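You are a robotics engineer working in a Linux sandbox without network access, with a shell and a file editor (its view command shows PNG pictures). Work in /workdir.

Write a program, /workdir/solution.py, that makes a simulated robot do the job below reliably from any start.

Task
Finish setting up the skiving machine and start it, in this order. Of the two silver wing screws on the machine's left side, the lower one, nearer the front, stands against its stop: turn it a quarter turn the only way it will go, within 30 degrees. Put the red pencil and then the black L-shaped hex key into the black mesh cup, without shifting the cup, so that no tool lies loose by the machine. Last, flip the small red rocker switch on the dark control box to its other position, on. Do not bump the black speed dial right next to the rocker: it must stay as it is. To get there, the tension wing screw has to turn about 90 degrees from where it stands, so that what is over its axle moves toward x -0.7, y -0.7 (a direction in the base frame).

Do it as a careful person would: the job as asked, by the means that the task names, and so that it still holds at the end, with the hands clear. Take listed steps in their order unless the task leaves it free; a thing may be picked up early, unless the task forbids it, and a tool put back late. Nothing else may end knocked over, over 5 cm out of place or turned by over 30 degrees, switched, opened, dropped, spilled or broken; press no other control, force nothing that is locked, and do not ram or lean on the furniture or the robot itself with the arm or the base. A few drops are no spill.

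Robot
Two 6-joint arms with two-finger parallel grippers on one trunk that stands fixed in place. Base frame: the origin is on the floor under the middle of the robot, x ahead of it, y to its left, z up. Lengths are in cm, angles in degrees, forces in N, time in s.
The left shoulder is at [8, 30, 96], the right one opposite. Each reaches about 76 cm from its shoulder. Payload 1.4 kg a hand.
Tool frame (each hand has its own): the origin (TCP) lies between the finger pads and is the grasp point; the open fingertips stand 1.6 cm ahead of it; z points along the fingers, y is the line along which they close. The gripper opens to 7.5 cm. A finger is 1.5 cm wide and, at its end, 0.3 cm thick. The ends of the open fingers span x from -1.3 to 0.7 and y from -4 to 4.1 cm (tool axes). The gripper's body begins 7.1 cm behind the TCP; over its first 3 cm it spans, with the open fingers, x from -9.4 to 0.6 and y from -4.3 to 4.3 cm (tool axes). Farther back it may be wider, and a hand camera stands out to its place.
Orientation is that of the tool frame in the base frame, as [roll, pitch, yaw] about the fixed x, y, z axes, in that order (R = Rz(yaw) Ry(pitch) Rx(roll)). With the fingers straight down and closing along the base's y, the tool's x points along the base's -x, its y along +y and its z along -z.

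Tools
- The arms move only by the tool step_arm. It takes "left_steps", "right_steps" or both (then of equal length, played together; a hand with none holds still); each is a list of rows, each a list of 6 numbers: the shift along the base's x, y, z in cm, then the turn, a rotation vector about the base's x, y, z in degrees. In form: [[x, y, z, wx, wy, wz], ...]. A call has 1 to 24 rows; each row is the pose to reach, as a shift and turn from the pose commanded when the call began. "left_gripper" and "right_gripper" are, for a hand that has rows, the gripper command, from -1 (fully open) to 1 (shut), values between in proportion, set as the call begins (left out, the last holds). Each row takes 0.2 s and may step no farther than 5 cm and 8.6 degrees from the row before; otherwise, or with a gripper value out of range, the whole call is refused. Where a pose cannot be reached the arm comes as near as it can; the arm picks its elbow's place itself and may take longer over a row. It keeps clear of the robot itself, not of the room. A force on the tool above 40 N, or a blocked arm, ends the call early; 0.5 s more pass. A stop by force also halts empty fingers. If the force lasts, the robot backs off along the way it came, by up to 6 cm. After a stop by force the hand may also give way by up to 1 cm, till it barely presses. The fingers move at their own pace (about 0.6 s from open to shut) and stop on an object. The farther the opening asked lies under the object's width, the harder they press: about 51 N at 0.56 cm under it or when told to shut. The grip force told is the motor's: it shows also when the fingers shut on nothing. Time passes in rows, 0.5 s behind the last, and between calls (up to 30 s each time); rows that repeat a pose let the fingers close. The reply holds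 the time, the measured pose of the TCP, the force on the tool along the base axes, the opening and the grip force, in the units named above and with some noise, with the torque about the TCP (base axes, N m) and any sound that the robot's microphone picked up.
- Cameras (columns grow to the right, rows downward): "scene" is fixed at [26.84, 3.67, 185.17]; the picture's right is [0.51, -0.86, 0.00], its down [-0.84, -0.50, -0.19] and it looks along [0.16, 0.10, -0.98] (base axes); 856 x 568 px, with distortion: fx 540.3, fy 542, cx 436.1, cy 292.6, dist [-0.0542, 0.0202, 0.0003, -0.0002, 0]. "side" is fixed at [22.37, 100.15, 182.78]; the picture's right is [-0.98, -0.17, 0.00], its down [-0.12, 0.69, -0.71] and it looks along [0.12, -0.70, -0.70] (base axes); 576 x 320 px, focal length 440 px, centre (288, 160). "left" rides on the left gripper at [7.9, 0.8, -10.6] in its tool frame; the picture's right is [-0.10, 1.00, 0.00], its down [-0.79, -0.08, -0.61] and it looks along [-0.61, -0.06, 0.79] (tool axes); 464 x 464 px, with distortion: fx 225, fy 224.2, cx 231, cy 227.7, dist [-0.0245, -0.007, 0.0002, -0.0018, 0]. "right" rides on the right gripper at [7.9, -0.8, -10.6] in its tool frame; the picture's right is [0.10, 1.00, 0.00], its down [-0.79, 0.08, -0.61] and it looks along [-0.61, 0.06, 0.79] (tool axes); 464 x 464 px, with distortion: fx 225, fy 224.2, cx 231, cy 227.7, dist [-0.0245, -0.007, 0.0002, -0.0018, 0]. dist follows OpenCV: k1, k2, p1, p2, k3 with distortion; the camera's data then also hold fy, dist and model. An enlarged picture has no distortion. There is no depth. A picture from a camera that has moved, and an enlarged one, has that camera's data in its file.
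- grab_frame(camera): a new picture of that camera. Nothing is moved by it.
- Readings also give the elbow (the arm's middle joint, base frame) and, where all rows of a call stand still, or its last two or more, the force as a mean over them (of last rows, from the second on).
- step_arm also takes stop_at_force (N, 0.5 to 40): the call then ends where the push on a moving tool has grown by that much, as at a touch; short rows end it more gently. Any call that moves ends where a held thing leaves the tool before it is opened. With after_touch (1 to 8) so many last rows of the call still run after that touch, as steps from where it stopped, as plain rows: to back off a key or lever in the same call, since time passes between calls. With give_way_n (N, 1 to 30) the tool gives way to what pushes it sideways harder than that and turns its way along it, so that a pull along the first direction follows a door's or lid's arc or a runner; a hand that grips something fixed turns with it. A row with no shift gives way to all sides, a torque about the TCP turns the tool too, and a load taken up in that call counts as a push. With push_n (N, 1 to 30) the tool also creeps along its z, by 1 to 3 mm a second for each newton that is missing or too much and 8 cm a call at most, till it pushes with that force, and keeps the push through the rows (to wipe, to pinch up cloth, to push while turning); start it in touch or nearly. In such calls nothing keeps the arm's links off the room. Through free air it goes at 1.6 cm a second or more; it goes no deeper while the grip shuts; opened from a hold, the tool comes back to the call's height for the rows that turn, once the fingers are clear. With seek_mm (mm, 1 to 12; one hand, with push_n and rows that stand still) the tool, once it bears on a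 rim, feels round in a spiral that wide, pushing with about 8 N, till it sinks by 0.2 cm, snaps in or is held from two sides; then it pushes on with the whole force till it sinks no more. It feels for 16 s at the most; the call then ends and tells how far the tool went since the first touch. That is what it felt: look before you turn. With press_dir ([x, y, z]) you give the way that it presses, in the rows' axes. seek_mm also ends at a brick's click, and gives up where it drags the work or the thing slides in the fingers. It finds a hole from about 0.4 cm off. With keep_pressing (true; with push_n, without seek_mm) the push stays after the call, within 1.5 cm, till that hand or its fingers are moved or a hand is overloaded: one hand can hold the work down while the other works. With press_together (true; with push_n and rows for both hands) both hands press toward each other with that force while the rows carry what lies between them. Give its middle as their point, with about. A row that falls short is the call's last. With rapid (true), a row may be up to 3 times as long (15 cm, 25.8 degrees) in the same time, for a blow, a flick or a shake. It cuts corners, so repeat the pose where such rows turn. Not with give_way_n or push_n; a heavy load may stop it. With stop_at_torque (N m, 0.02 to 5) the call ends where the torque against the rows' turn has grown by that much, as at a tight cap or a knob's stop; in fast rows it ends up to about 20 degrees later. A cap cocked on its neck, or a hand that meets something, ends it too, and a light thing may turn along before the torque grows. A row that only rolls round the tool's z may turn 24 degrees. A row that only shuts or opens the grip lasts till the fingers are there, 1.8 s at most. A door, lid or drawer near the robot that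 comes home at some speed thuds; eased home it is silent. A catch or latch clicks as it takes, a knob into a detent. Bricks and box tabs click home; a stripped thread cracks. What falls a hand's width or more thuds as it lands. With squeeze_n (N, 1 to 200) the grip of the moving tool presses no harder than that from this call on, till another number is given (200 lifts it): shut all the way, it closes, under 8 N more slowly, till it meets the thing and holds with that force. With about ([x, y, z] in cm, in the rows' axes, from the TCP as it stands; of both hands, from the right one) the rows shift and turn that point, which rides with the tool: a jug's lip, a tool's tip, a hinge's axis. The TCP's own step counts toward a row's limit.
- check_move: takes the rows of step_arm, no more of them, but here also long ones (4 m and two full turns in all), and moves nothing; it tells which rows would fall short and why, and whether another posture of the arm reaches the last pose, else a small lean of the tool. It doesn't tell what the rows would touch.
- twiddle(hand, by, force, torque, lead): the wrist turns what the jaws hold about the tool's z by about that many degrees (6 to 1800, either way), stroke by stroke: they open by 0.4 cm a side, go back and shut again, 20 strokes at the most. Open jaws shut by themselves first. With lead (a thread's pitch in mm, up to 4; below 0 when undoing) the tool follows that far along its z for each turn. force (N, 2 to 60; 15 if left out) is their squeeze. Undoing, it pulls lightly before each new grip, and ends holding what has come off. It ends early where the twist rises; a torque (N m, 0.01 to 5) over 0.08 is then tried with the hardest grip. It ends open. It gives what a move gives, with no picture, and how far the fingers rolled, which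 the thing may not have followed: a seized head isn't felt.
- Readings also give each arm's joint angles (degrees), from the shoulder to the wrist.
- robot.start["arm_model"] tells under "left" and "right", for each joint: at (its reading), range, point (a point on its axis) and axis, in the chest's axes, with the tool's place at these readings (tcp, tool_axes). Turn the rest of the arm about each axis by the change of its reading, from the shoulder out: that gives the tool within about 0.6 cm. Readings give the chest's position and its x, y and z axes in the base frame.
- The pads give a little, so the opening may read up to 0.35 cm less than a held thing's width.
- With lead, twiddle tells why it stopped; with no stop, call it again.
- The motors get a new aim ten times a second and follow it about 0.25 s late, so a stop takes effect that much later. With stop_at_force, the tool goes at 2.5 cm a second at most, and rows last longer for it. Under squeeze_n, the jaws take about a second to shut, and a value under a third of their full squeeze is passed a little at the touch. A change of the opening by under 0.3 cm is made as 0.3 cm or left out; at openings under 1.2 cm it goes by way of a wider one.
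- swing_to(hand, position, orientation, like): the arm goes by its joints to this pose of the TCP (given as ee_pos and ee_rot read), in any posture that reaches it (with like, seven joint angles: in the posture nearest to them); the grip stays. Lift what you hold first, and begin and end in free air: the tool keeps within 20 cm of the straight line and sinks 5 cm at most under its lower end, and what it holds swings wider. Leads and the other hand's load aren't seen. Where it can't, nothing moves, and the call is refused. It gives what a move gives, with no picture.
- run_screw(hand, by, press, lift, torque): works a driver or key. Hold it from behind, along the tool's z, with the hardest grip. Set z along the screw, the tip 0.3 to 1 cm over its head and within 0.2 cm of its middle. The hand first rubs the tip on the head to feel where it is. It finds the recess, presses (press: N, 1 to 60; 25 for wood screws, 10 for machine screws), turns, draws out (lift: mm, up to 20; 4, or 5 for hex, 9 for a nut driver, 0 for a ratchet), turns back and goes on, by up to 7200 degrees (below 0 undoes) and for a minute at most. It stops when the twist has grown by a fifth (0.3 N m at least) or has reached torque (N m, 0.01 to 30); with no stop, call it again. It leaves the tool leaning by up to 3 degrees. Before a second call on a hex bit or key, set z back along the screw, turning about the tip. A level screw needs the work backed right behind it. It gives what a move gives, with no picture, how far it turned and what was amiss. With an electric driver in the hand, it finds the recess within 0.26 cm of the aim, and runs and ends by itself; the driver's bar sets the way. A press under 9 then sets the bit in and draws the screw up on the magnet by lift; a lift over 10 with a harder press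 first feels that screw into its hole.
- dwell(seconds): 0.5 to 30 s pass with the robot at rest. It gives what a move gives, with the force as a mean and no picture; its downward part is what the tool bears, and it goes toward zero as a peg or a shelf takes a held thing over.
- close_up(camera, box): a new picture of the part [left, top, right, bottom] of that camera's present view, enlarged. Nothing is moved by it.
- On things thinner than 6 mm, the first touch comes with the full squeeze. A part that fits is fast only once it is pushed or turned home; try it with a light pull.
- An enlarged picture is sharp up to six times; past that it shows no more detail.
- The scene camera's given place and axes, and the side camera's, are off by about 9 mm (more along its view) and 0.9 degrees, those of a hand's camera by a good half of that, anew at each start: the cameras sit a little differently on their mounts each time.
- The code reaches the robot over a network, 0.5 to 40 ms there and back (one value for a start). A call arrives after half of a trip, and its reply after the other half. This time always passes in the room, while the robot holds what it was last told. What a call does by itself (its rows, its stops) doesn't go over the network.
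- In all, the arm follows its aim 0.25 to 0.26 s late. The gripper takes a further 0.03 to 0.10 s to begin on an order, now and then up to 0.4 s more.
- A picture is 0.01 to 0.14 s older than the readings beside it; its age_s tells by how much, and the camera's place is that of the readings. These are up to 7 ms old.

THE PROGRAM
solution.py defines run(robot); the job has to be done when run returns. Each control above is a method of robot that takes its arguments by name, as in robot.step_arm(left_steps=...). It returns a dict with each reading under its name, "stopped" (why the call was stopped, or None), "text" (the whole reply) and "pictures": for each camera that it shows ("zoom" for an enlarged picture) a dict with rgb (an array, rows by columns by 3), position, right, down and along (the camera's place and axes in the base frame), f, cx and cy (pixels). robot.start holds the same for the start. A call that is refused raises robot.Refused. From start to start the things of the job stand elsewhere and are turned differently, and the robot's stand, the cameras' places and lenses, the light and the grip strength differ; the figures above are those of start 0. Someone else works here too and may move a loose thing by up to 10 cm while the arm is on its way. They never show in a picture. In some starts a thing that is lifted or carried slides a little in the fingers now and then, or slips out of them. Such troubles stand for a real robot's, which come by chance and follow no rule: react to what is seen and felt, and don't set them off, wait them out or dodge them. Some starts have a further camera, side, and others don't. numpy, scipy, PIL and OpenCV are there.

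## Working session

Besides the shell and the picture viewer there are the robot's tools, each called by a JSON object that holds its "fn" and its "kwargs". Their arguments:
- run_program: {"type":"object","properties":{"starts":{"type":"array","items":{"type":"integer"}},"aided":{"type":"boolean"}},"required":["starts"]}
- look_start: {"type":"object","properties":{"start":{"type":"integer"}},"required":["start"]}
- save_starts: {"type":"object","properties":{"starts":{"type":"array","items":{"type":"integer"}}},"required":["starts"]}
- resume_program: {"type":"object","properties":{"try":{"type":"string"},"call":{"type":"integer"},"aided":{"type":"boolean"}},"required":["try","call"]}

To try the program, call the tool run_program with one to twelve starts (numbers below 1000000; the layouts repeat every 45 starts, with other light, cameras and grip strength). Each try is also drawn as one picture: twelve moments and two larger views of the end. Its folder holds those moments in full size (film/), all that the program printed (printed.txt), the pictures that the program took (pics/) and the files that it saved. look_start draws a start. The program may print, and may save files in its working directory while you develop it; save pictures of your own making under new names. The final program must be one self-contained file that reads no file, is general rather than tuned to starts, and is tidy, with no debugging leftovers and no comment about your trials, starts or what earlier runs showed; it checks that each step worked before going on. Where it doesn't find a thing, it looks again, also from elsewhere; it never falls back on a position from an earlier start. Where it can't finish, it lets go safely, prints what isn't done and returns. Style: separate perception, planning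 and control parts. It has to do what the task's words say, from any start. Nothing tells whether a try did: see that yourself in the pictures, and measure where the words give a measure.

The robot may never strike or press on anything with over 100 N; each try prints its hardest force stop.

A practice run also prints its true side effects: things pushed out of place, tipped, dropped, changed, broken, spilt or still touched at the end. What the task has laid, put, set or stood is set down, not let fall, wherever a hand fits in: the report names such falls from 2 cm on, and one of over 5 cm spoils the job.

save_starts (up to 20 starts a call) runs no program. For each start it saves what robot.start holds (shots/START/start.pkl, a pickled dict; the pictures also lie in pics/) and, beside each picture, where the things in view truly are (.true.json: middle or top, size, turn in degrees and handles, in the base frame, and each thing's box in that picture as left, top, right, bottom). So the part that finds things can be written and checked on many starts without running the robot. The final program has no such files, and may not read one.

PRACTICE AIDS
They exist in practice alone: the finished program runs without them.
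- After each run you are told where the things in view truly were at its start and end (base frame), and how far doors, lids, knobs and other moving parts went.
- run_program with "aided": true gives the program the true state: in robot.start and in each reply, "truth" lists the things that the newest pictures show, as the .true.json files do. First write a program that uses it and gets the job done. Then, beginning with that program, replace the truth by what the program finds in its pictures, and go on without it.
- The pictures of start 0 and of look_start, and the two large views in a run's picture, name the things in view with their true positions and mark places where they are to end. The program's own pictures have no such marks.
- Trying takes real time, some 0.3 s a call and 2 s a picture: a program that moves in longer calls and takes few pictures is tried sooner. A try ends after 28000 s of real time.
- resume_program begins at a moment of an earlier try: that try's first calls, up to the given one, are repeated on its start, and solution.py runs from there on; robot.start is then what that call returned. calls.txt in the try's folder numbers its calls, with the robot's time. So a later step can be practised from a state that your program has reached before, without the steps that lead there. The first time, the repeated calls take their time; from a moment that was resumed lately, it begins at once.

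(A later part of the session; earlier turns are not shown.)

```bash
cd /workdir && cat src/b_perception.py
```

```text
# =============================================================================
# Perception
# =============================================================================

DEBUG = []


class Picture:
    """A picture with its pinhole camera."""

    DIRECTIONS = 16

    def __init__(self, rgb, focal, centre, pose):
        self.rgb, self.focal, self.centre, self.pose = rgb, focal, centre, pose
        self.size = len(rgb)
        self.clear = np.ones(rgb.shape[:2], np.uint8)

    @classmethod
    def of(cls, data):
        pose = shift(data["position"])
        pose[:3, :3] = Rotation.from_matrix(np.column_stack([data["right"], data["down"], data["along"]])).as_matrix()
        return cls(np.asarray(data["rgb"]), float(data["f"]), np.array([data["cx"], data["cy"]], float), pose)

    def reduced(self, factor):
        size = int(self.size * min(factor, 1))
        scale = size / self.size
        rgb, clear = (cv2.resize(image, (size, size), interpolation=cv2.INTER_AREA) for image in (self.rgb, self.clear))
        smaller = Picture(rgb, self.focal * scale, (self.centre + 0.5) * scale - 0.5, self.pose)
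        smaller.clear = clear
        return smaller

    def scaled_to(self, resolution, point):
        """The picture with at most so many pixels to the cm at a point."""
        return self.reduced(resolution * length(origin(self.pose) - point) / self.focal)

    def project(self, points):
        """The pixels and the depths of points."""
        local = transform(inverse(self.pose), points)
        depth = local[..., 2]
        return self.centre + self.focal * local[..., :2] / np.maximum(depth, 0.1)[..., None], depth

    def hide(self, points):
        """Marks what lies behind the convex hull of points as not seen."""
        pixels, _ = self.project(points)
        cv2.fillConvexPoly(self.clear, cv2.convexHull(np.clip(pixels, -9999, 9999).astype(np.int32)), 0)

    def shows(self, pixels):
        inside = ((pixels > 2) & (pixels < self.size - 3)).all(axis=-1)
        column, row = np.moveaxis(np.clip(pixels, 0, self.size - 1).astype(int), -1, 0)
        return inside & (self.clear[row, column] > 0)

    @cached_property
    def levels(self):
        return np.log(cv2.GaussianBlur(self.rgb.astype(np.float32), (0, 0), 0.8) + 20)

    @cached_property
    def redness(self):
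        return self.levels[..., 0] - self.levels[..., 1]

    @cached_property
    def darkness(self):
        return -self.levels[..., 0]

    @cached_property
    def gradient(self):
        """The gradient of the log brightness, in units of what makes a faint edge."""
        grey = cv2.GaussianBlur(self.rgb.astype(np.float32).mean(axis=2), (0, 0), 1.0)
        level = np.log(grey + 25)
        gradient = np.dstack([cv2.Sobel(level, cv2.CV_32F, 1, 0), cv2.Sobel(level, cv2.CV_32F, 0, 1)]) / 8
        return gradient / max(0.008, 2.5 * np.percentile(length(gradient), 30))

    @cached_property
    def edge_distances(self):
        """For each direction of the gradient, every pixel's distance to such an edge."""
        across, down = (np.clip(100 * self.gradient[..., i], -3e4, 3e4).astype(np.int16) for i in (0, 1))
        edges = (cv2.Canny(across, down, 100, 200, L2gradient=True) > 0) & (self.clear > 0)
        direction, step = heading(self.gradient), 360 / self.DIRECTIONS
        others = [~edges | (np.abs(wrapped(direction - step * k)) > step) for k in range(self.DIRECTIONS)]
        return [cv2.distanceTransform(other.astype(np.uint8), cv2.DIST_L2, 3) for other in others]

    def edge_nearness(self, tolerance):
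        """How much nearer each pixel is to an edge of each direction than its surroundings are."""
        maps = [np.exp(-(np.minimum(distance / tolerance, 5)) ** 2 / 2) for distance in self.edge_distances]
        width = int(10 * tolerance) + 10
        return np.array([near - 0.7 * cv2.blur(near, (width, width)) for near in maps]) * self.clear


def sample(image, pixels):
    """An image's values at a table of pixels."""
    pixels = pixels.astype(np.float32)
    return cv2.remap(image, pixels[..., 0], pixels[..., 1], cv2.INTER_LINEAR, borderMode=cv2.BORDER_REPLICATE)


def right_of(directions):
    return directions[..., ::-1] * (-1, 1)


def points_along(edges, counts):
    """Evenly spread points on edges, each with a second point a little farther along."""
    index = np.repeat(np.arange(len(edges)), counts)
    fraction = np.concatenate([(np.arange(count) + 0.5) / count for count in counts])
    start, way = edges[index, 0], edges[index, 1] - edges[index, 0]
    points = start + fraction[:, None] * way
    return np.stack([points, points + 0.1 * unit(way)]), index


def rank_poses(picture, edges, poses, tolerance):
    """How well the edges of a model lie on those of the picture, at each of the poses."""
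    sizes = length(edges[:, 1] - edges[:, 0])
    points, _ = points_along(edges, np.clip(np.sqrt(sizes).round().astype(int), 1, 4))
    nearness, scores = picture.edge_nearness(tolerance), []
    for part in np.array_split(poses, len(poses) // 2000 + 1):
        pixels, ahead = (picture.project(transform(part, p))[0] for p in points)
        direction = np.round(heading(right_of(ahead - pixels)) * picture.DIRECTIONS / 360).astype(int)
        column, row = np.moveaxis(np.clip(pixels, 0, picture.size - 1).round().astype(int), -1, 0)
        seen = picture.shows(pixels)
        total = (nearness[direction % picture.DIRECTIONS, row, column] * seen).sum(axis=1)
        scores.append(total / np.sqrt(seen.sum(axis=1) + 10))
    return np.concatenate(scores)


def measure_edges(picture, edges, pose, reach):
    """Looks across a model's edges for the picture's edges.

    Gives the points tried, their normals in the picture, the offsets of what was
    found (nan for nothing) and the edges that the points belong to.
    """
    ends, depths = picture.project(transform(pose, edges))
    counts = np.clip(length(ends[:, 1] - ends[:, 0]) / 7, 1, 10).astype(int)
    points, index = points_along(edges, counts)
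    points = transform(pose, points)
    (pixels, ahead), _ = picture.project(points)
    seen = picture.shows(pixels) & (depths[index].min(axis=1) > 2)
    points, pixels, normals = points[0, seen], pixels[seen], right_of(unit(ahead - pixels)[seen])
    if not seen.any():
        return points, normals, np.empty(0), index[seen]
    steps = np.arange(-reach - 1, reach + 2)
    gradient = sample(picture.gradient, pixels[:, None] + steps[:, None] * normals[:, None])
    across = (gradient * normals[:, None]).sum(axis=-1)
    before, middle, after = across[:, :-2], across[:, 1:-1], across[:, 2:]
    is_edge = (middle >= before) & (middle > after) & (middle > 1) & (middle > 0.88 * length(gradient[:, 1:-1]))
    merit = is_edge * np.sqrt(np.abs(middle)) * np.exp(-(steps[1:-1] / reach) ** 2)
    best = np.arange(len(merit)), merit.argmax(axis=1)
    bend = np.minimum(before[best] - 2 * middle[best] + after[best], -1e-6)
    offsets = steps[1:-1][best[1]] + (before[best] - after[best]) / (2 * bend)
    return points, normals, np.where(is_edge[best], offsets, np.nan), index[seen]


Fit = namedtuple("Fit", "pose found share covariance")


def is_sound(fit, found, share):
    return fit.found >= found and fit.share >= share


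def fit_edges(views, start, expected, doubt, reaches=(8, 6, 4, 3, 2, 2)):
    """Refines a model's pose on (picture, edges) pairs that were taken from one camera pose.

    The fit begins at start. It leans toward expected as far as the doubt about
    that (cm, degrees, at the camera) warrants.
    """
    camera, pose = views[0][0].pose, start
    stiffness = 1 / np.repeat(doubt, 3) ** 2
    for reach in reaches:
        slopes, offsets = [], []
        for picture, edges in views:
            points, normals, found, _ = measure_edges(picture, edges, pose, reach)
            local = transform(inverse(camera), points)
            by_shift = np.column_stack([normals, -(normals * local[:, :2]).sum(axis=1) / local[:, 2]])
            by_shift *= picture.focal / local[:, 2:]
            slopes.append(np.hstack([by_shift, np.radians(np.cross(local, by_shift))]))
            offsets.append(found)
        tried = np.concatenate(offsets)
        slopes, offsets = np.vstack(slopes)[np.isfinite(tried)], tried[np.isfinite(tried)]
        strayed, step = six_values(inverse(camera) @ pose @ inverse(expected) @ camera), np.zeros(6)
        for _ in range(3):
            weighted = slopes.T * 0.25 / (1 + ((offsets - slopes @ step) / (0.4 * reach)) ** 2) ** 2
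            covariance = np.linalg.inv(weighted @ slopes + np.diag(stiffness))
            step = covariance @ (weighted @ offsets - stiffness * strayed)
        pose = camera @ disturbance(step) @ inverse(camera) @ pose
    found = int((np.abs(offsets - slopes @ step) < 1.2).sum())
    return Fit(pose, found, found / max(len(tried), 1), covariance)


def best_fit(views, candidates, tolerance, expected, doubt):
    """Fits a model from the most promising of many candidate poses."""
    picture, edges = views[0]
    marks = np.array([edges.min(axis=(0, 1)), edges.max(axis=(0, 1)), edges[0, 0]])
    leaders = candidates[np.argsort(-rank_poses(picture, edges, candidates, tolerance))[:300]]
    fits = []
    while len(leaders) and len(fits) < 8:
        first = leaders[0]
        fits.append(fit_edges(views, first, first if expected is None else expected, doubt))
        pixels, _ = picture.project(transform(leaders, marks))
        leaders = leaders[length(pixels - pixels[0]).max(axis=1) > 2 * tolerance]
    return max(fits, key=lambda fit: fit.found * fit.share)


def refind(views, expected, doubt):
    """Fits a model that is about at the expected pose."""
    camera = views[0][0].pose
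    candidates = camera @ scatter(6000, np.repeat(doubt, 3)) @ inverse(camera) @ expected
    return best_fit(views, candidates, 4, expected, doubt)


def in_front(machine, poses):
    """Those of the poses that lie on the stretch of bench in front of the machine."""
    local = origin(inverse(machine) @ poses)
    return poses[(local[:, 0] > -64) & (local[:, 0] < -16) & (local[:, 1] > -80) & (local[:, 1] < 35)]


def standing_poses(picture, where, step, mark, height, yaws, least_dip=20):
    """Upright poses at a height that bring a model's mark onto a grid of pixels, where a mask allows."""
    pixels = step * np.argwhere((where & (picture.clear > 0))[::step, ::step])[:, ::-1]
    rays = unit(np.column_stack([pixels - picture.centre, np.full(len(pixels), picture.focal)])) @ picture.pose[:3, :3].T
    rays = rays[rays[:, 2] < -np.sin(np.radians(least_dip))]
    spots = origin(picture.pose) + rays * (height + mark[2] - picture.pose[2, 3]) / rays[:, 2:]
    return (shift(spots)[:, None] @ turn(Z, yaws) @ shift(-mark)).reshape(-1, 4, 4)


def outline(picture, pose, corners):
    """The edges that bound a dark convex body in a picture."""
    pixels, _ = picture.project(transform(pose, corners))
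    return closed(corners[cv2.convexHull(pixels.astype(np.float32), clockwise=True, returnPoints=False).ravel()])


def search_machine(pictures):
    """Looks for the machine anywhere in pictures whose camera may be well off its given pose."""
    views = [(picture, MACHINE_EDGES) for picture in pictures]
    for error in (0, -6, 6):
        poses = standing_poses(pictures[0], True, 5, MACHINE_MIDDLE, BENCH + AXLE_HEIGHT + error,
                               np.arange(-80, 81, 5), least_dip=12)
        fit = best_fit(views, poses, 3, None, (3, 8))
        if is_sound(fit, 120, 0.55):
            return fit
    return None


def search_cup(picture, machine):
    """The likeliest pose of the cup in a wide view, or None."""
    poses = np.vstack([standing_poses(picture, True, 4, CUP_HEIGHT * Z, BENCH + error, [0.0]) for error in (-1, 1)])
    poses = in_front(machine, poses)
    if not len(poses):
        return None
    fit = best_fit([(picture, CUP_RINGS)], poses, 3, None, (1, 1))
    return upright(fit.pose, CUP_HEIGHT) if is_sound(fit, 20, 0.35) else None


def confirm_cup(picture, pose):
    """The exact pose of the cup if it is about at pose, else None."""
    picture = picture.scaled_to(10, transform(pose, CUP_HEIGHT * Z))
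    wall = outline(picture, pose, CUP_WALL)
    sides = wall[wall[:, 0, 2] != wall[:, 1, 2]]
    edges = np.vstack([outline(picture, pose, CUP_RIM), outline(picture, pose, CUP_BASE), CUP_MOUTH, sides])
    fit = refind([(picture, edges)], pose, (1.2, 1.5))
    DEBUG.append(fit)
    foot = origin(upright(fit.pose, CUP_HEIGHT))
    return shift(foot) if is_sound(fit, 40, 0.5) and abs(foot[2] - BENCH) < 2.2 else None


def misses_cup(picture, pose):
    """Whether a view from any side has the cup's place in sight, but not the cup there."""
    top = transform(pose, CUP_HEIGHT * Z)
    if picture.shows(picture.project(transform(pose, CUP_RIM))[0]).mean() < 0.5:
        return False
    picture = picture.scaled_to(7, top)
    fit = refind([(picture, outline(picture, pose, CUP_BODY))], pose, (0.7, 1.0))
    DEBUG.append((fit, transform(fit.pose, CUP_HEIGHT * Z) - top))
    return fit.share < 0.52 or length(transform(fit.pose, CUP_HEIGHT * Z) - top) > 1.6


def search_box(picture, machine):
    """The likeliest pose of the control box in a wide view, or None."""
    poses = standing_poses(picture, picture.redness > 0.45, 4, ROCKER_PIVOT + 0.55 * Z, BENCH, np.arange(0, 360, 6))
    poses = in_front(machine, poses)
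    if not len(poses):
        return None
    edges = np.vstack([closed(BOX_CORNERS[:4]), closed(BOX_CORNERS[4:8]), closed(rocked(ROCKER_FACE, 0))])
    return upright(best_fit([(picture, edges)], poses, 4, None, (1, 1)).pose, ROCKER_PIVOT[2])


def confirm_box(picture, pose):
    """The exact pose of the control box if it is about at pose, else None."""
    nearby = shift((BENCH - pose[2, 3]) * Z) @ pose @ scatter(8000, (1, 1, 0.25, 0, 0, 5))
    models = [np.vstack([outline(picture, pose, BOX_CORNERS), closed(rocked(ROCKER_FACE, tilt))]) for tilt in (OFF, ON)]
    fit = max((best_fit([(picture, edges)], nearby, 4, None, (0.5, 1.5)) for edges in models), key=lambda fit: fit.found)
    DEBUG.append(fit)
    return upright(fit.pose, ROCKER_PIVOT[2]) if is_sound(fit, 32, 0.5) else None


def slant(pixels):
    """The direction in which the convex hull of pixels is longest."""
    moments = cv2.moments(cv2.convexHull(pixels.astype(np.float32)))
    return np.degrees(np.arctan2(2 * moments["mu11"], moments["mu20"] - moments["mu02"])) / 2


def read_rocker(picture, box_pose):
    """ON or OFF, by the slant of the rocker's red patch; None if the view does not tell."""
    on, off, face = (picture.project(transform(box_pose, rocked(points, tilt)))[0]
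                     for points, tilt in ((ROCKER_BODY, ON), (ROCKER_BODY, OFF), (ROCKER_FACE, 0)))
    if not picture.shows(face).all():
        return None
    column, row = face.mean(axis=0).astype(int)
    _, patches = cv2.connectedComponents((picture.redness > picture.redness[row, column] / 2).astype(np.uint8))
    seen = slant(np.argwhere(patches == patches[row, column])[:, ::-1])
    from_on, from_off = (abs(wrapped(seen - slant(pixels), 180)) for pixels in (on, off))
    DEBUG.append((from_on, from_off))
    if min(from_on, from_off) > 6 or abs(from_on - from_off) < 6:
        return None
    return ON if from_on < from_off else OFF


def read_wings(picture, machine):
    """The angle of the screw's wings from upright toward the front, or None if they are not made out."""
    angles, x, z = combinations(np.arange(0, 180, 2), *[np.linspace(-0.2, 0.2, 15)] * 2)
    scores = rank_poses(picture, WING_EDGES, machine @ shift(np.column_stack([x, 0 * x, z])) @ turn(Y, -angles), 2)
    best = angles[scores.argmax()]
    rival = scores[np.abs(wrapped(angles - best, 180)) > 20].max()
    DEBUG.append((best, scores.max(), rival))
    return best if scores.max() > rival + 0.2 else None


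def stroke_strengths(picture, tool, strokes, poses, unseen=0.0):
    """For each pose, from 0 to 1, how clearly lines of a tool's colour and width run along the strokes."""
    colour = getattr(picture, tool.colour)
    points, _ = points_along(strokes, [8] * len(strokes))
    strengths = []
    for part in np.array_split(poses, len(poses) // 10000 + 1):
        (pixels, depths), (ahead, _) = (picture.project(transform(part, p)) for p in points)
        aside = right_of(unit(ahead - pixels)) * (1.5 + 2 * tool.radius * picture.focal / np.maximum(depths, 5))[..., None]
        contrasts = sample(colour, pixels) - np.array([sample(colour, pixels + aside), sample(colour, pixels - aside)])
        weaker, stronger = np.sort(np.tanh(np.maximum(contrasts, 0) / 0.3), axis=0)
        strengths.append(np.where(picture.shows(pixels), 0.75 * weaker + 0.25 * stronger, unseen))
    return np.vstack(strengths).mean(axis=-1)


def match_tool(picture, tool, poses, unseen=0.0):
    """Homes in on a lying tool from candidate poses. Gives the best pose and its score."""
    def rate(poses):
        return (stroke_strengths(picture, tool, tool.strokes, poses, unseen)
                - 0.5 * stroke_strengths(picture, tool, tool.gaps, poses))

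    for scale in (1, 0.5, 0.25):
        leaders = poses[np.argsort(-rate(poses))[:40]]
        changes = disturbance(RANDOM.normal(size=(50 * len(leaders), 6)) * (0.8, 0.2, 0, 0, 0, 2) * scale)
        poses = np.repeat(leaders, 50, axis=0) @ changes
    scores = rate(poses)
    DEBUG.append(scores.max())
    return poses[scores.argmax()], scores.max()


def search_tool(tool, picture, machine):
    """The likeliest pose of a lying tool in a wide view, or None."""
    thin = cv2.morphologyEx(getattr(picture, tool.colour), cv2.MORPH_TOPHAT, np.ones((21, 21))) > 0.3
    poses = standing_poses(picture, thin, 2, 0 * Z, BENCH + tool.radius, np.arange(0, 180, 4), least_dip=25)
    poses = in_front(machine, poses)
    if not len(poses):
        return None
    poses = poses[np.argsort(-stroke_strengths(picture, tool, tool.axes[:1] * 0.7, poses))[:4000]]
    pose, score = match_tool(picture, tool, np.vstack([poses @ flip for flip in (np.eye(4), *turn(np.eye(3), 180))]))
    return pose if score > 0.6 else None


def confirm_tool(tool, picture, pose):
    """The exact pose of a tool if it lies about at pose, else None."""
    nearby = pose @ disturbance(RANDOM.normal(size=(4000, 6)) * (1.0, 1.0, 0, 0, 0, 3))
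    pose, score = match_tool(picture, tool, nearby, unseen=0.6)
    return pose if score > 0.76 else None


def measure_held(tool, pictures, moved_by, amounts, least_score):
    """The amount for which moved_by puts a held tool's end where it is in the pictures, or None."""
    (points, _), _ = points_along(tool.ends, [8] * len(tool.ends))
    probes = [transform(moved_by(amounts), points + beyond * np.sign(points) * X) for beyond in (-tool.inset, -0.14, 0.14)]
    scores = np.zeros(len(amounts))
    for picture in pictures:
        pixels, _ = picture.project(np.array(probes))
        deep, inner, outer = (sample(getattr(picture, tool.colour), each) for each in pixels)
        steps = np.maximum(np.minimum(deep, inner) - outer, 0) * picture.shows(pixels[-1])
        scores += np.tanh(steps / 0.4).sum(axis=1) / 8 / len(pictures)
    DEBUG.append((amounts[scores.argmax()], scores.max()))
    return amounts[scores.argmax()] if scores.max() > least_score else None


def along(ways):
    """Poses whose x axes point along ways."""
    return turn(Z, heading(ways)) @ turn(Y, -np.degrees(np.arcsin(unit(ways)[:, 2])))


def shows_key_in(picture, cup):
    """Whether the upper part of the hex key is seen through the cup's mouth, leaning on its wall."""
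    picture = picture.scaled_to(9, transform(cup, CUP_HEIGHT * Z))
    mouth, _ = picture.project(transform(cup, circle(CUP_BORE - 0.3, 9.5)))
    picture.clear &= cv2.fillConvexPoly(np.zeros_like(picture.clear), mouth.astype(np.int32), 1)
    count, reach, shaft = 20000, CUP_BORE - KEY.radius, length(KEY.axes[0, 1] - KEY.axes[0, 0])
    feet, tops = transform(turn(Z, RANDOM.uniform(0, 360, (2, count))), reach * X)
    feet *= np.sqrt(RANDOM.random((count, 1)))
    ways = tops - feet + np.sqrt(shaft**2 - length(tops - feet) ** 2)[:, None] * Z
    poses = cup @ shift(feet + RANDOM.uniform(0.5, 1.5, (count, 1)) * Z) @ along(ways)
    upper_part = np.array([(3.1, 0, 0), (8.9, 0, 0)])
    ends, _ = picture.project(transform(poses, upper_part))
    poses = poses[length(ends[:, 0] - ends[:, 1]) > 22]
    DEBUG.append(stroke_strengths(picture, KEY, upper_part[None], poses).max())
    return stroke_strengths(picture, KEY, upper_part[None], poses).max() > 0.78


def find_leaning_pencil(views):
    """The pose, in the cup's frame, of a pencil that leans on its rim in all the (picture, cup) pairs; or None.

    Left to itself a pencil lies straight across the cup, so such poses are preferred.
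    """
    foot_side, askew = combinations(np.arange(0, 360, 3), np.arange(-140, 141, 7))
    reach = CUP_BORE - PENCIL.radius
    feet = transform(turn(Z, foot_side), (reach, 0, CUP_FLOOR + 0.2))
    ways = transform(turn(Z, foot_side + 180 + askew), (reach, 0, CUP_HEIGHT)) - feet
    poses = shift(feet) @ along(ways) @ shift(PENCIL.axes[0, 1])
    scores = np.mean([stroke_strengths(picture, PENCIL, PENCIL.strokes, cup @ poses)
                      - 0.5 * stroke_strengths(picture, PENCIL, PENCIL.gaps, cup @ poses) for picture, cup in views], axis=0)
    DEBUG.append(scores.max())
    return poses[np.argmax(scores - np.abs(askew) / 700)] if scores.max() > 0.55 else None


def finger_edges(opening):
    """The outline of both fingers as the hand camera sees it, in the tool frame."""
    corners = np.array([(0.76, 2.08, -4.8), (0.72, 0.64, -1.31), (0.69, 0.16, 1.49),
                        (0.43, 0.0, 1.62), (-0.71, -0.06, 1.32), (-4.59, 0.14, -3.2)]) + opening / 2 * Y
    edges = np.stack([corners[:-1], corners[1:]], axis=1)
    return np.concatenate([edges, edges[:, ::-1] * (1, -1, 1)])


def hide_gripper(picture, tool, opening):
    finger = np.array([(1.0, -0.2, 2.0), (1.0, 0.6, 2.0), (-1, -0.2, 2.0), (-9.5, -0.3, -5), (1, -0.3, -6),
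                       (1, 2.7, -5), (-9.5, 2.7, -5), (1, 2.7, -8)]) + opening / 2 * Y
    body = np.column_stack(combinations((1.2, -9), (-4.8, 4.8), (-5.3, -12)))
    for part in (finger, finger * (1, -1, 1), body):
        picture.hide(transform(tool, part))


class Calibration:
    """Works out the arms' joint offsets, the camera mounts and the machine's pose from sightings."""

    ARM_DOUBT = np.array([0.8, 2.5, 4, 4, 2.5, 2.5, 0.45, 0.45, 0.45, 0.3, 0.3, 0.3])
    MACHINE_DOUBT = np.array([10, 10, 0.5, 10])
    PLAY = np.diag(np.repeat((0.15, 0.3), 3) ** 2)

    def __init__(self, arms, machine):
        self.arms, self.first_guess, self.machine = arms, machine, machine
        self.doubt = np.concatenate([self.ARM_DOUBT] * len(arms) + [self.MACHINE_DOUBT])
        self.values = np.zeros(len(self.doubt))
        self.sightings = []

    def add(self, arm, fit, of_fingers=False):
        """Takes in a fit of the machine, or of the arm's own fingers, made at the arm's present pose."""
        covariance = fit.covariance + self.PLAY * (0.01 if of_fingers else 1)
        weights = np.linalg.inv(np.linalg.cholesky(covariance))
        joints = None if of_fingers else arm.joints - arm.kinematics.offsets
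        self.sightings.append((self.arms.index(arm), joints, inverse(arm.camera) @ fit.pose, weights))
        self.values = least_squares(self.misfit, self.values, loss="soft_l1", f_scale=2).x
        offsets, mounts, self.machine = self.unpack(self.values)
        for each, offset, mount in zip(self.arms, offsets, mounts):
            each.kinematics.offsets, each.mount = offset, mount

    def unpack(self, values):
        of_arms, of_machine = values[:-4].reshape(-1, 12), values[-4:]
        mounts = [arm.lens.pose @ disturbance(error) for arm, error in zip(self.arms, of_arms[:, 6:])]
        return of_arms[:, :6], mounts, self.first_guess @ shift(of_machine[:3]) @ turn(Z, of_machine[3])

    def misfit(self, values):
        offsets, mounts, machine = self.unpack(values)
        misfits = [values / self.doubt]
        for index, joints, seen, weights in self.sightings:
            expected = inverse(mounts[index])
            if joints is not None:
                expected = expected @ inverse(self.arms[index].kinematics.tool(joints + offsets[index])) @ machine
            misfits.append(weights @ six_values(seen @ inverse(expected)))
        return np.concatenate(misfits)
```

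```bash
cd /workdir && cat src/c_planning.py src/d_control.py
```

```text
# =============================================================================
# Planning
# =============================================================================

# A block is a box grown by its rounding; with a ring, it is swept round its z axis at that radius.
Block = namedtuple("Block", "pose half rounding ring", defaults=(0.0, 0.0))


def box(frame, x0, x1, y0, y1, z0, z1):
    low, high = np.array([x0, y0, z0]), np.array([x1, y1, z1])
    return Block(frame @ shift((low + high) / 2), (high - low) / 2)


def rod(frame, start, end, radius):
    start, end = np.asarray(start, float), np.asarray(end, float)
    way = end - start
    dip = -np.degrees(np.arctan2(way[2], length(way[:2])))
    return Block(frame @ shift((start + end) / 2) @ attitude(heading(way), dip, 0), length(way) / 2 * Z, radius)


def tube(frame, inner, outer, height):
    return Block(frame @ shift(height / 2 * Z), np.array([outer - inner, 0, height]) / 2, ring=(inner + outer) / 2)


def clearance_of(centres, radii, blocks):
    """The least gap between each set of balls and the blocks."""
    least = np.full(centres.shape[:-2], np.inf)
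    for pose, half, rounding, ring in blocks:
        local = transform(inverse(pose), centres)
        if ring:
            local[..., 0], local[..., 1] = length(local[..., :2]) - ring, 0
        beyond = np.maximum(np.abs(local) - half, 0)
        distances = np.sqrt(np.einsum("...i,...i", beyond, beyond))
        least = np.minimum(least, (distances - radii).min(axis=-1) - rounding)
    return least


BASE = np.eye(4)
CROSSBAR = box(BASE, -12, 16.5, -48, 48, 60, 85.5)
SURROUNDINGS = [box(BASE, -100, 150, -150, 150, 60, BENCH), CROSSBAR, box(BASE, -9, 5, -5, 5, 60, 200),
                rod(BASE, (6, 30, 85), (6, 30, 97), 6), rod(BASE, (6, -30, 85), (6, -30, 97), 6)]
ANYWHERE_IN_CUP = tube(BASE, 0, 7, 15)  # takes in the pencil, whichever way it leans


def arm_blocks(kinematics, joints):
    corners = [origin(link) for link in kinematics.links(joints)]
    return [rod(BASE, start, end, radius) for start, end, radius in zip(corners, corners[1:], (6, 9, 11))]


def machine_blocks(machine):
    """The machine, and the space around it that the hands keep out of."""
    body = [(-12.7, 24, -46, -4.7, -5.3, 5.2), (-9, 24, -46, -4.7, 0, 7.7), (-14.3, -4, -18, -4.1, 3.7, 6),
            (-17.5, -12, -32, -7, -5.3, 2.2), (-8.8, -6, -4.7, -1.7, 3.9, 6), (-0.5, 0.8, -4.7, -1.8, -0.9, 6.7),
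            (4.5, 7.5, -4.7, -1.5, 1.7, 5.7), (-16, 3, -5, 0, -5.3, -4.3), (-7.5, 12, -24, -10, 4, 25),
            (-14, -3, -11, -6.5, 18, 23)]
    rods = [((-8.3, -2.5, 4.8), (-14.3, -2.7, 0), 0.8), ((-14.8, -2.7, -0.3), (-15.2, -2.7, -0.5), 1.4),
            ((-12.5, -2.7, -3.2), (-14.8, -2.7, -3.2), 1.3)]
    around = [(1.5, 10, 10, 52, -5.3, -2.6), (10, 22, 10, 36, -5.3, 9), (6, 22, 38, 54, -5.3, 23),
              (-20, 22, 54, 90, -5.3, 27), (22, 60, -100, 100, -5.3, 120), (-32, 22, -100, -60, -5.3, 14)]
    return [box(machine, *sides) for sides in body + around] + [rod(machine, *ends) for ends in rods]


def control_box_blocks(pose):
    """The box, and its dial with room to spare."""
    (x0, y0, _), (x1, y1, top) = BOX_CORNERS.min(axis=0), BOX_CORNERS.max(axis=0)
    return [box(pose, x0, x1, y0, y1, 0, top), tube(pose @ shift(DIAL * (1, 1, 0)), 0, 3.0, DIAL[2] + 1.5)]


def tool_blocks(tool, pose):
    return [rod(pose, *ends, tool.radius) for ends in tool.axes]


def tool_balls(tool, pose):
    """Balls (x, y, z, radius) along a tool, in the frame that its pose is given in."""
    ends = transform(pose, tool.axes)
    centres = np.vstack([np.linspace(a, b, int(length(b - a) / 0.7) + 2) for a, b in ends])
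    return np.column_stack([centres, np.full(len(centres), tool.radius)])


class Space:
    """Where one arm, with its hand and what that holds, is clear of a set of blocks."""

    def __init__(self, kinematics, hand_balls, blocks):
        self.kinematics, self.hand_balls, self.blocks = kinematics, hand_balls, blocks

    def clearance(self, joints):
        """The robot keeps off its crossbar by what the motors read, so that is allowed for as well."""
        true, as_read = (self.kinematics.balls(each, self.hand_balls) for each in (joints, joints - self.kinematics.offsets))
        return np.minimum(clearance_of(*true, self.blocks), clearance_of(*as_read, [CROSSBAR]))

    def rate(self, poses):
        """The joint angles, the joint slack and the clearance of each of a stack of tool poses."""
        joints = self.kinematics.joints(poses)
        slack = self.kinematics.slack(joints)
        clearance = np.full(slack.shape, -np.inf)
        clearance[slack > 0] = self.clearance(joints[slack > 0])
        return joints, slack, clearance

    def route(self, start, goal, margin):
        """Joint waypoints from start to goal; near its ends the way may be as tight as they are."""
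        ends = np.array([start, goal])
        room_at_ends = self.clearance(ends) - 0.2

        def is_free(joints):
            eased = room_at_ends + 0.08 * np.maximum(np.abs(joints[:, None] - ends).max(axis=-1) - 3, 0)
            return self.clearance(joints) >= np.minimum(margin, eased.min(axis=1))

        def connects(a, b):
            return is_free(np.linspace(a, b, int(np.abs(a - b).max() / 2) + 2)).all()

        if connects(start, goal):
            return [goal]
        stops = start + RANDOM.random((900, 1)) * (goal - start)
        stops += RANDOM.normal(size=(900, 6)) * RANDOM.uniform(5, 40, (900, 1))
        stops = stops[self.kinematics.slack(stops) > 10]
        stops = stops[is_free(stops)]
        from_start, to_goal = [], []
        for stop in stops[np.argsort(length(stops - start) + length(stops - goal))][:250]:
            first, second = connects(start, stop), connects(stop, goal)
            if first and second:
                return [stop, goal]
            from_start += [stop] * bool(first)
            to_goal += [stop] * bool(second)
        for a, b in itertools.product(from_start[:15], to_goal[:15]):
            if connects(a, b):
                return [a, b, goal]
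        return None


def sight_room(cameras, target):
    """How far the robot's crossbar stays out of the lines of sight from cameras to target."""
    return clearance_of(np.linspace(cameras, target, 30, axis=-2), 0, [CROSSBAR])


def plan_view(space, now, target, azimuth, dip, distance, margin, leeway=25):
    """Joint angles from which the hand camera sees target, from near the wished direction."""
    count = 4000
    off = RANDOM.normal(size=(count, 3)) * RANDOM.random((count, 1))
    dips = dip + leeway * off[:, 1]
    sight = (turn(Z, azimuth) @ turn(Y, 90 + dips) @ turn(X, leeway * off[:, 0])
             @ turn(Z, RANDOM.uniform(-180, 180, count)))
    camera = target - sight[:, :3, 2] * distance * np.exp(0.2 * off[:, 2:])
    poses = shift(camera) @ sight @ turn(Y, 15) @ shift(-space.kinematics.camera)
    joints, slack, clearance = space.rate(poses)
    cost = (length(off) + length(joints - now) / 500 + np.maximum(16 - slack, 0) / 30
            + np.maximum(3 - sight_room(camera, target), 0) / 2)
    cost[(slack < 9) | (clearance < margin)] = np.inf
    return joints[np.argmin(cost)] if np.isfinite(cost.min()) else None


class Stroke(namedtuple("Stroke", "azimuth low high")):
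    """The way that the fingers point at the screw, and the tilts between which they can turn it."""

    @property
    def middle(self):
        return (self.low + self.high) / 2


def pinch_pose(machine, azimuth, tilt, back=0.0):
    """The fingertips astride the screw's collar, turned by tilt about its axle; back draws them off."""
    return (machine @ shift(COLLAR) @ turn(Y, tilt) @ attitude(azimuth, 0, -90)
            @ shift((-0.1, 0, -1.1 - back)))


def plan_stroke(space, machine):
    """The widest turn about the screw's axle that the hand can make, or None.

    The hand goes close to the machine, and the arm is stretched out, only as far as need be.
    """
    tilts = np.arange(5, 66)
    for margin, bend, least in ((1.1, 11, 30), (0.75, 11, 12), (0.5, 9, 9), (0.3, 8, 7), (0.3, 5, 7), (0.25, 1, 4)):
        strokes = []
        for azimuth in range(-42, -21):
            _, slack, clearance = space.rate(pinch_pose(machine, azimuth, tilts))
            usable = np.concatenate([[0], (slack > bend) & (clearance > margin), [0]])
            bounds = np.flatnonzero(np.diff(usable)).reshape(-1, 2)
            strokes += [Stroke(azimuth, tilts[first], tilts[last - 1]) for first, last in bounds]
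        widest = max(strokes, key=lambda stroke: stroke.high - stroke.low, default=None)
        if widest and widest.high - widest.low >= least:
            return widest
    return None


def share_out(angle, stroke):
    """The first and last tilts of equal strokes that together turn the screw's top by angle toward the front."""
    count = int(np.ceil(abs(angle) / (stroke.high - stroke.low)))
    tilts = (stroke.high, stroke.high - abs(angle) / count)
    return [tilts if angle > 0 else tilts[::-1]] * count


FINGERTIP, PADS = np.array([0.0, 0.0, 1.5]), np.array([0.0, 0.0, 1.1])

# A grip is a hold (x, y, facing) and three angles of the hand: its tilt toward the camera's side,
# its skew to the tool, which the closing fingers take out, and its lean about the tool.
Insertion = namedtuple("Insertion", "pose rise cost")


def grips_for(holds, tilts, skews=(0, -14, 14, -28, 28), leans=(0, -10, 10)):
    index, *angles = combinations(np.arange(len(holds)), tilts, skews, leans)
    return np.column_stack([np.array(holds, float)[index], *angles])


def grasp_poses(tool, lying, grips, skewed=True):
    """The hand's poses with the fingertips on the bench, astride a lying tool."""
    x, y, facing, tilt, skew, lean = np.moveaxis(grips, -1, 0)
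    spot = origin(lying @ shift(np.stack([x, y, 0 * x], axis=-1))) - tool.radius * Z
    level = shift(spot) @ turn(Z, heading(lying[..., :3, 0]) + facing + skew * skewed)
    return level @ turn(X, lean) @ turn(Y, -tilt) @ turn(X, 180) @ shift(-FINGERTIP)


def held_pose(tool, lying, grip):
    """Where a tool lies in the hand once the fingers have closed on it."""
    return inverse(grasp_poses(tool, lying, grip, skewed=False)) @ lying


def slid(held, distance):
    """A tool's pose in the hand if it has been gripped farther along its shaft."""
    return held @ shift(np.multiply.outer(distance, X))


def sagged(held, angle):
    """A tool's pose in the hand once its weight has turned it between the pads."""
    return shift(PADS) @ turn(Y, -angle) @ shift(-PADS) @ held


def grasp_costs(space, tool, lying, grips):
    """How awkward it is to come down on a lying tool with each of the grips; infinite where it cannot be done."""
    poses = grasp_poses(tool, lying, grips)
    _, slack, clearance = space.rate(np.array([shift(height * Z) @ poses for height in (1.4, 3.2, 6, 10)]))
    costs = (np.maximum(1 - slack.min(axis=0) / 15, 0) ** 2 + np.maximum(2.5 - clearance[1:].min(axis=0), 0) ** 2
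             + (grips[..., 4] / 25) ** 2 + (grips[..., 5] / 9) ** 2)
    return np.where((slack.min(axis=0) > 2) & (clearance.min(axis=0) > 0.6), costs, np.inf)


def plan_insertion(space, cup, contents, load, wished_lean):
    """The pose from which a held tool is let go in the cup, having come straight down by rise; or None.

    The load is the tool's balls in the hand's frame. The wished lean is a level
    vector, as long as the tool's top should lean that way in degrees.
    """
    far_end = load[np.argmax(length(load[:, :3] - FINGERTIP)), :3] - FINGERTIP
    tilt = np.degrees(np.arctan2(far_end[2], far_end[0]))
    outward = heading(origin(cup) - space.kinematics.base)
    means, spreads = np.array([outward, *wished_lean[:2], 0, 0, 0.9]), np.array([45, 12, 12, 1.2, 1.2, 0.6])

    def rate(values):
        azimuth, lean, aside, gap = values[:, 0], values[:, 1:3] @ (Y, -X), values[:, 3:5], values[:, 5]
        poses = turn(lean) @ attitude(azimuth, tilt, 0)
        centres = transform(poses, load[:, :3])
        lowest = centres[..., 2].min(axis=1)
        within = (centres[..., 2:] < lowest[:, None, None] + CUP_HEIGHT).astype(float)
        middle = (centres * within).sum(axis=1) / within.sum(axis=1)
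        poses[:, :3, 3] = origin(cup) + np.column_stack([aside - middle[:, :2], CUP_FLOOR + load[0, 3] + gap - lowest])
        rise = CUP_HEIGHT + 2.0 - gap
        way = shift(np.multiply.outer(np.outer((0, 0.15, 0.4, 1, 1.35), rise), Z)) @ poses
        _, slack, hand_room = space.rate(way)
        lowered = shift(np.outer(np.arange(8), Z))[:, None] @ poses
        wall_room, contents_room = (clearance_of(transform(lowered, load[:, :3]), load[:, 3], blocks).min(axis=0)
                                    for blocks in ([tube(cup, CUP_BORE, CUP_RADIUS, CUP_HEIGHT)], contents))
        slack, hand_room = slack.min(axis=0), hand_room.min(axis=0)
        cost = (np.maximum(1.8 - wall_room, 0) ** 2 + np.maximum(1.8 - hand_room, 0) ** 2
                + np.maximum(1.6 - contents_room, 0) ** 2 + np.maximum(1 - slack / 15, 0) ** 2
                + 0.4 * (gap - 0.5) ** 2 + (length(values[:, 1:3] - wished_lean[:2]) / 20) ** 2)
        outside = length(aside) > CUP_BORE - 1
        cost[(slack < 2) | (np.minimum(wall_room, hand_room) < 0.4) | (gap < 0.3) | (gap > 3) | outside] = np.inf
        return poses, rise, cost

    values = means + spreads * RANDOM.normal(size=(600, 6))
    for scale in (0.5, 0.3, 0.2, 0.1):
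        leaders = values[np.argsort(rate(values)[2])[:15]]
        values = np.vstack([leaders, np.repeat(leaders, 10, axis=0) + scale * spreads * RANDOM.normal(size=(150, 6))])
    poses, rises, costs = rate(values)
    best = np.argmin(costs)
    return Insertion(poses[best], rises[best], costs[best]) if np.isfinite(costs[best]) else None


Handling = namedtuple("Handling", "hand grip lay cost")


def plan_handling(spaces, tool, lying, insertion_cost, places, mishaps):
    """How to get a lying tool into the cup; the cost is infinite if there is no way.

    Gives the hand, its grip and, where it is better to turn the tool round on the
    bench first, the one of the places to lay it at. insertion_cost(hand, held)
    rates the way into the cup. A hold that is among the mishaps (hand, grip) more
    than once is shunned.
    """
    def picking_costs(hand, grips):
        repeats = sum((grips[:, :3] == grip[:3]).all(axis=1) for other, grip in mishaps if other is hand)
        return grasp_costs(spaces[hand], tool, lying, grips) + 1.5 * np.maximum(repeats - 1, 0)

    options, handy = [], []
    for hand, tilt in itertools.product(spaces, (30, 20, 10, 0, -10)):
        grips = grips_for(tool.cup_holds, [tilt])
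        into_cup = insertion_cost(hand, held_pose(tool, lying, grips[0]))
        costs = picking_costs(hand, grips) + into_cup + ((tilt - 20) / 40) ** 2
        options.append(Handling(hand, grips[np.argmin(costs)], None, costs.min()))
        handy.append((into_cup, hand, grips[0]))
    direct = min(options, key=lambda option: option.cost)
    handy = sorted(handy, key=lambda entry: entry[0])[:4]
    detour = 2.0
    if direct.cost < handy[0][0] + detour or not len(places):
        return direct
    afterwards = np.min([grasp_costs(spaces[hand], tool, places, grip) + cost for cost, hand, grip in handy], axis=0)
    afterwards = np.minimum(afterwards, 10 + handy[0][0]) + detour + length(origin(places) - origin(lying)) / 30
    grips = grips_for(tool.other_holds, (0, 20, -10, 10, -20, -30))
    for hand, space in spaces.items():
        costs = picking_costs(hand, grips) + (grips[:, 3] / 40) ** 2
        for index in np.argsort(costs)[:6]:
            totals = costs[index] + afterwards + grasp_costs(space, tool, places, grips[index] * (1, 1, 1, 1, 0, 1))
            options.append(Handling(hand, grips[index], places[np.argmin(totals)], totals.min()))
    return min(options, key=lambda option: option.cost)


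def free_places(machine, tool, lying, blocks):
    """Poses for a tool on the open front part of the bench, well away from the blocks."""
    spots = transform(machine, RANDOM.uniform((-48, -50, 0), (-33, 0, 0), (300, 3)))
    spots[:, 2] = lying[2, 3]
    places = shift(spots) @ turn(Z, RANDOM.uniform(0, 360, 300)) @ shift(-origin(lying)) @ lying
    balls = tool_balls(tool, np.eye(4))
    return places[clearance_of(transform(places, balls[:, :3]), balls[:, 3], blocks) > 4]


Press = namedtuple("Press", "pose cost")
TIP_CORNERS = np.array([(x, y, z) for x, z in ((0.55, 1.6), (-0.7, 1.35)) for y in (-0.25, 0.25)])


def plan_press(space, face):
    """The pose in which the shut fingers, having come straight down, touch a face at its origin; or None."""
    outward = heading(origin(face) - space.kinematics.base)
    azimuth, dip, roll = RANDOM.uniform((outward - 80, 15, -180), (outward + 80, 90, 180), (6000, 3)).T
    poses = attitude(azimuth, dip, roll)
    corners = transform(poses, TIP_CORNERS)
    weights = np.exp(-corners @ face[:3, 2:3] / 0.05)
    poses[:, :3, 3] = origin(face) - (corners * weights).sum(axis=1) / weights.sum(axis=1)
    _, slack, clearance = space.rate(np.array([shift(height * Z) @ poses for height in (0, 3, 7)]))
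    pressed_slack = space.kinematics.slack(space.kinematics.joints(shift(-4 * Z) @ poses))
    slack = np.minimum(slack.min(axis=0), pressed_slack)
    costs = (np.maximum(1 - slack / 15, 0) ** 2 * 3 + np.maximum(1.0 - clearance[0], 0) * 3
             + np.maximum(3.5 - clearance[1:].min(axis=0), 0) ** 2 / 4 + ((75 - dip) / 45) ** 2)
    costs[(slack < 1.5) | (clearance.min(axis=0) < 0.3)] = np.inf
    best = np.argmin(costs)
    return Press(poses[best], costs[best]) if np.isfinite(costs[best]) else None


# =============================================================================
# Control
# =============================================================================

class Arm:
    """Moves one arm and works its gripper and camera. All poses are true ones, as far as calibrated."""

    FULL_OPENING = 7.5

    def __init__(self, robot, hand, readings):
        self.robot, self.hand, self.readings = robot, hand, readings
        self.kinematics = Kinematics(hand)
        self.command = self.motor_pose
        self.lens = Picture.of(robot.grab_frame(camera=hand)["pictures"][hand])
        self.lens.pose = self.mount = inverse(self.motor_pose) @ self.lens.pose
        self.load = np.empty((0, 4))  # balls along what the hand holds
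        self.clicks = 0
        self.is_anchored = False

    def reading(self, name):
        return np.array(self.readings[f"{self.hand}_{name}"], float)

    @property
    def motor_pose(self):
        pose = shift(self.reading("ee_pos"))
        pose[:3, :3] = Rotation.from_euler("xyz", self.reading("ee_rot"), degrees=True).as_matrix()
        return pose

    @property
    def joints(self):
        return self.kinematics.joints(self.motor_pose) + self.kinematics.offsets

    @property
    def pose(self):
        return self.kinematics.tool(self.joints)

    @property
    def aim(self):
        """The commanded pose, which the tool trails."""
        return self.kinematics.offset(self.command, self.kinematics.offsets)

    @property
    def camera(self):
        return self.pose @ self.mount

    @property
    def opening(self):
        return float(self.reading("grip_width"))

    def send(self, way, rows, **options):
        """Commands, in one call, those rows of a way of motor poses. Raises a Setback if that is cut short."""
        poses = way[rows]
        steps = np.hstack([origin(poses) - origin(self.command), rotation_vector(poses @ inverse(self.command))])
        try:
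            reply = self.robot.step_arm(**{f"{self.hand}_steps": steps.tolist()}, **options)
        except self.robot.Refused as refusal:
            raise Setback(refusal) from refusal
        self.readings.update(reply)
        self.command = poses[-1]
        lines = reply["text"].splitlines()
        self.clicks += any(line.startswith("heard") and "click" in line for line in lines)
        stop = reply["stopped"] or next((line for line in lines if "out of reach" in line), None)
        if stop:
            on_way = "row's line" in stop or "out of reach" in stop
            self.command = way[np.argmin(pose_distance(way, self.motor_pose))] if on_way else self.motor_pose
            self.is_anchored = False
            raise Setback(stop)

    def play(self, joints, step, opening=None, rest=1, **options):
        """Commands a densely sampled way, in rows at most step apart.

        Each call starts and ends gently, since the soft joints overshoot a sudden halt.
        """
        if opening is not None:
            options[f"{self.hand}_gripper"] = float(np.clip(1 - 2 * opening / self.FULL_OPENING, -1, 1))
        way = self.kinematics.tool(joints - self.kinematics.offsets)
        steps = np.maximum(pose_distance(way[:-1], way[1:]), np.abs(np.diff(joints, axis=0)).max(axis=1) / 2)
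        travelled = np.concatenate([[0], np.cumsum(steps)])
        legs = int(travelled[-1] / (12 * step)) + 1
        count = int(np.pi / 2 * travelled[-1] / legs / step) + 1
        eased = (1 - np.cos(np.pi * np.minimum(np.arange(1, count + rest + 1) / count, 1))) / 2
        for leg in range(legs):
            self.send(way, np.searchsorted(travelled, (leg + eased) / legs * travelled[-1] - 1e-9), **options)

    def anchor(self):
        """At first and after a stop the robot's command is only roughly known. This sets it anew, in free air."""
        if not self.is_anchored:
            angles = Rotation.from_matrix(self.command[:3, :3]).as_euler("xyz", degrees=True)
            like = np.insert(self.kinematics.joints(self.command), 2, 0)
            with suppress(self.robot.Refused):
                self.readings.update(self.robot.swing_to(hand=self.hand, position=origin(self.command).tolist(),
                                                         orientation=angles.tolist(), like=like.tolist()))
                self.is_anchored = True

    def follow(self, poses, step=1.5, **options):
        """Moves the aim through poses, on straight lines."""
        fractions = np.linspace(0, 1, 150)
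        way = np.concatenate([between(a, b, fractions) for a, b in zip([self.aim, *poses], poses)])
        self.play(self.kinematics.joints(way), step, **options)

    def swing(self, goal, step=4.0, **options):
        """Moves the aim on a straight line in joint space."""
        self.play(np.linspace(self.kinematics.joints(self.aim), goal, 1500), step, **options)

    def move_by(self, offset, **options):
        self.follow([shift(offset) @ self.aim], **options)

    def grip(self, opening, press=0.0, **options):
        """Works the fingers, while the aim sinks by press."""
        self.move_by(-press * Z, opening=opening, rest=5, **options)

    def settle(self, goal, tolerance=0.25, tries=4, level=False):
        """Leads the soft joints until the tool really stands at goal; if level, at whatever height it is."""
        for _ in range(tries):
            wanted = shift(level * (self.pose[2, 3] - goal[2, 3]) * Z) @ goal
            error = length(origin(self.pose) - origin(wanted))
            if error < tolerance:
                break
            if error > 5:
                raise Setback(f"the {self.hand} hand is held up")
            self.swing(self.kinematics.joints(self.aim) + self.kinematics.joints(wanted) - self.joints, step=1.0)

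    def press(self, force):
        """Presses the fingertips down with a force and lets up again. Returns whether a click was heard."""
        clicks, lead = self.clicks, self.kinematics.lead(self.joints, FINGERTIP, -Z)
        forces = force * np.sin(np.linspace(0, np.pi, 25)) ** 2
        self.send(self.kinematics.offset(self.command, np.outer(forces, lead)), slice(1, None))
        return self.clicks > clicks

    def look(self, target=None, radius=None, hide_fingers=True):
        """A picture from the hand camera: all of its view, or what lies within radius of target."""
        size = self.lens.size
        corners = [0, 0, size, size]
        if target is not None:
            centre, depth = self.lens.project(transform(self.lens.pose @ inverse(self.camera), target))
            half = np.clip(radius * self.lens.focal / max(depth, 1), size / 14, size / 2)
            centre = np.clip(centre, half, size - half)
            corners = [int(round(value)) for value in (*(centre - half), *(centre + half))]
        picture = Picture.of(self.robot.close_up(camera=self.hand, box=corners)["pictures"]["zoom"])
        picture.pose = self.camera
        if hide_fingers:
            hide_gripper(picture, self.pose, self.opening)
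        return picture

    def look_at_load(self):
        """A picture from the hand camera, placed in the hand's frame."""
        picture = self.look()
        picture.pose = self.mount
        return picture
```

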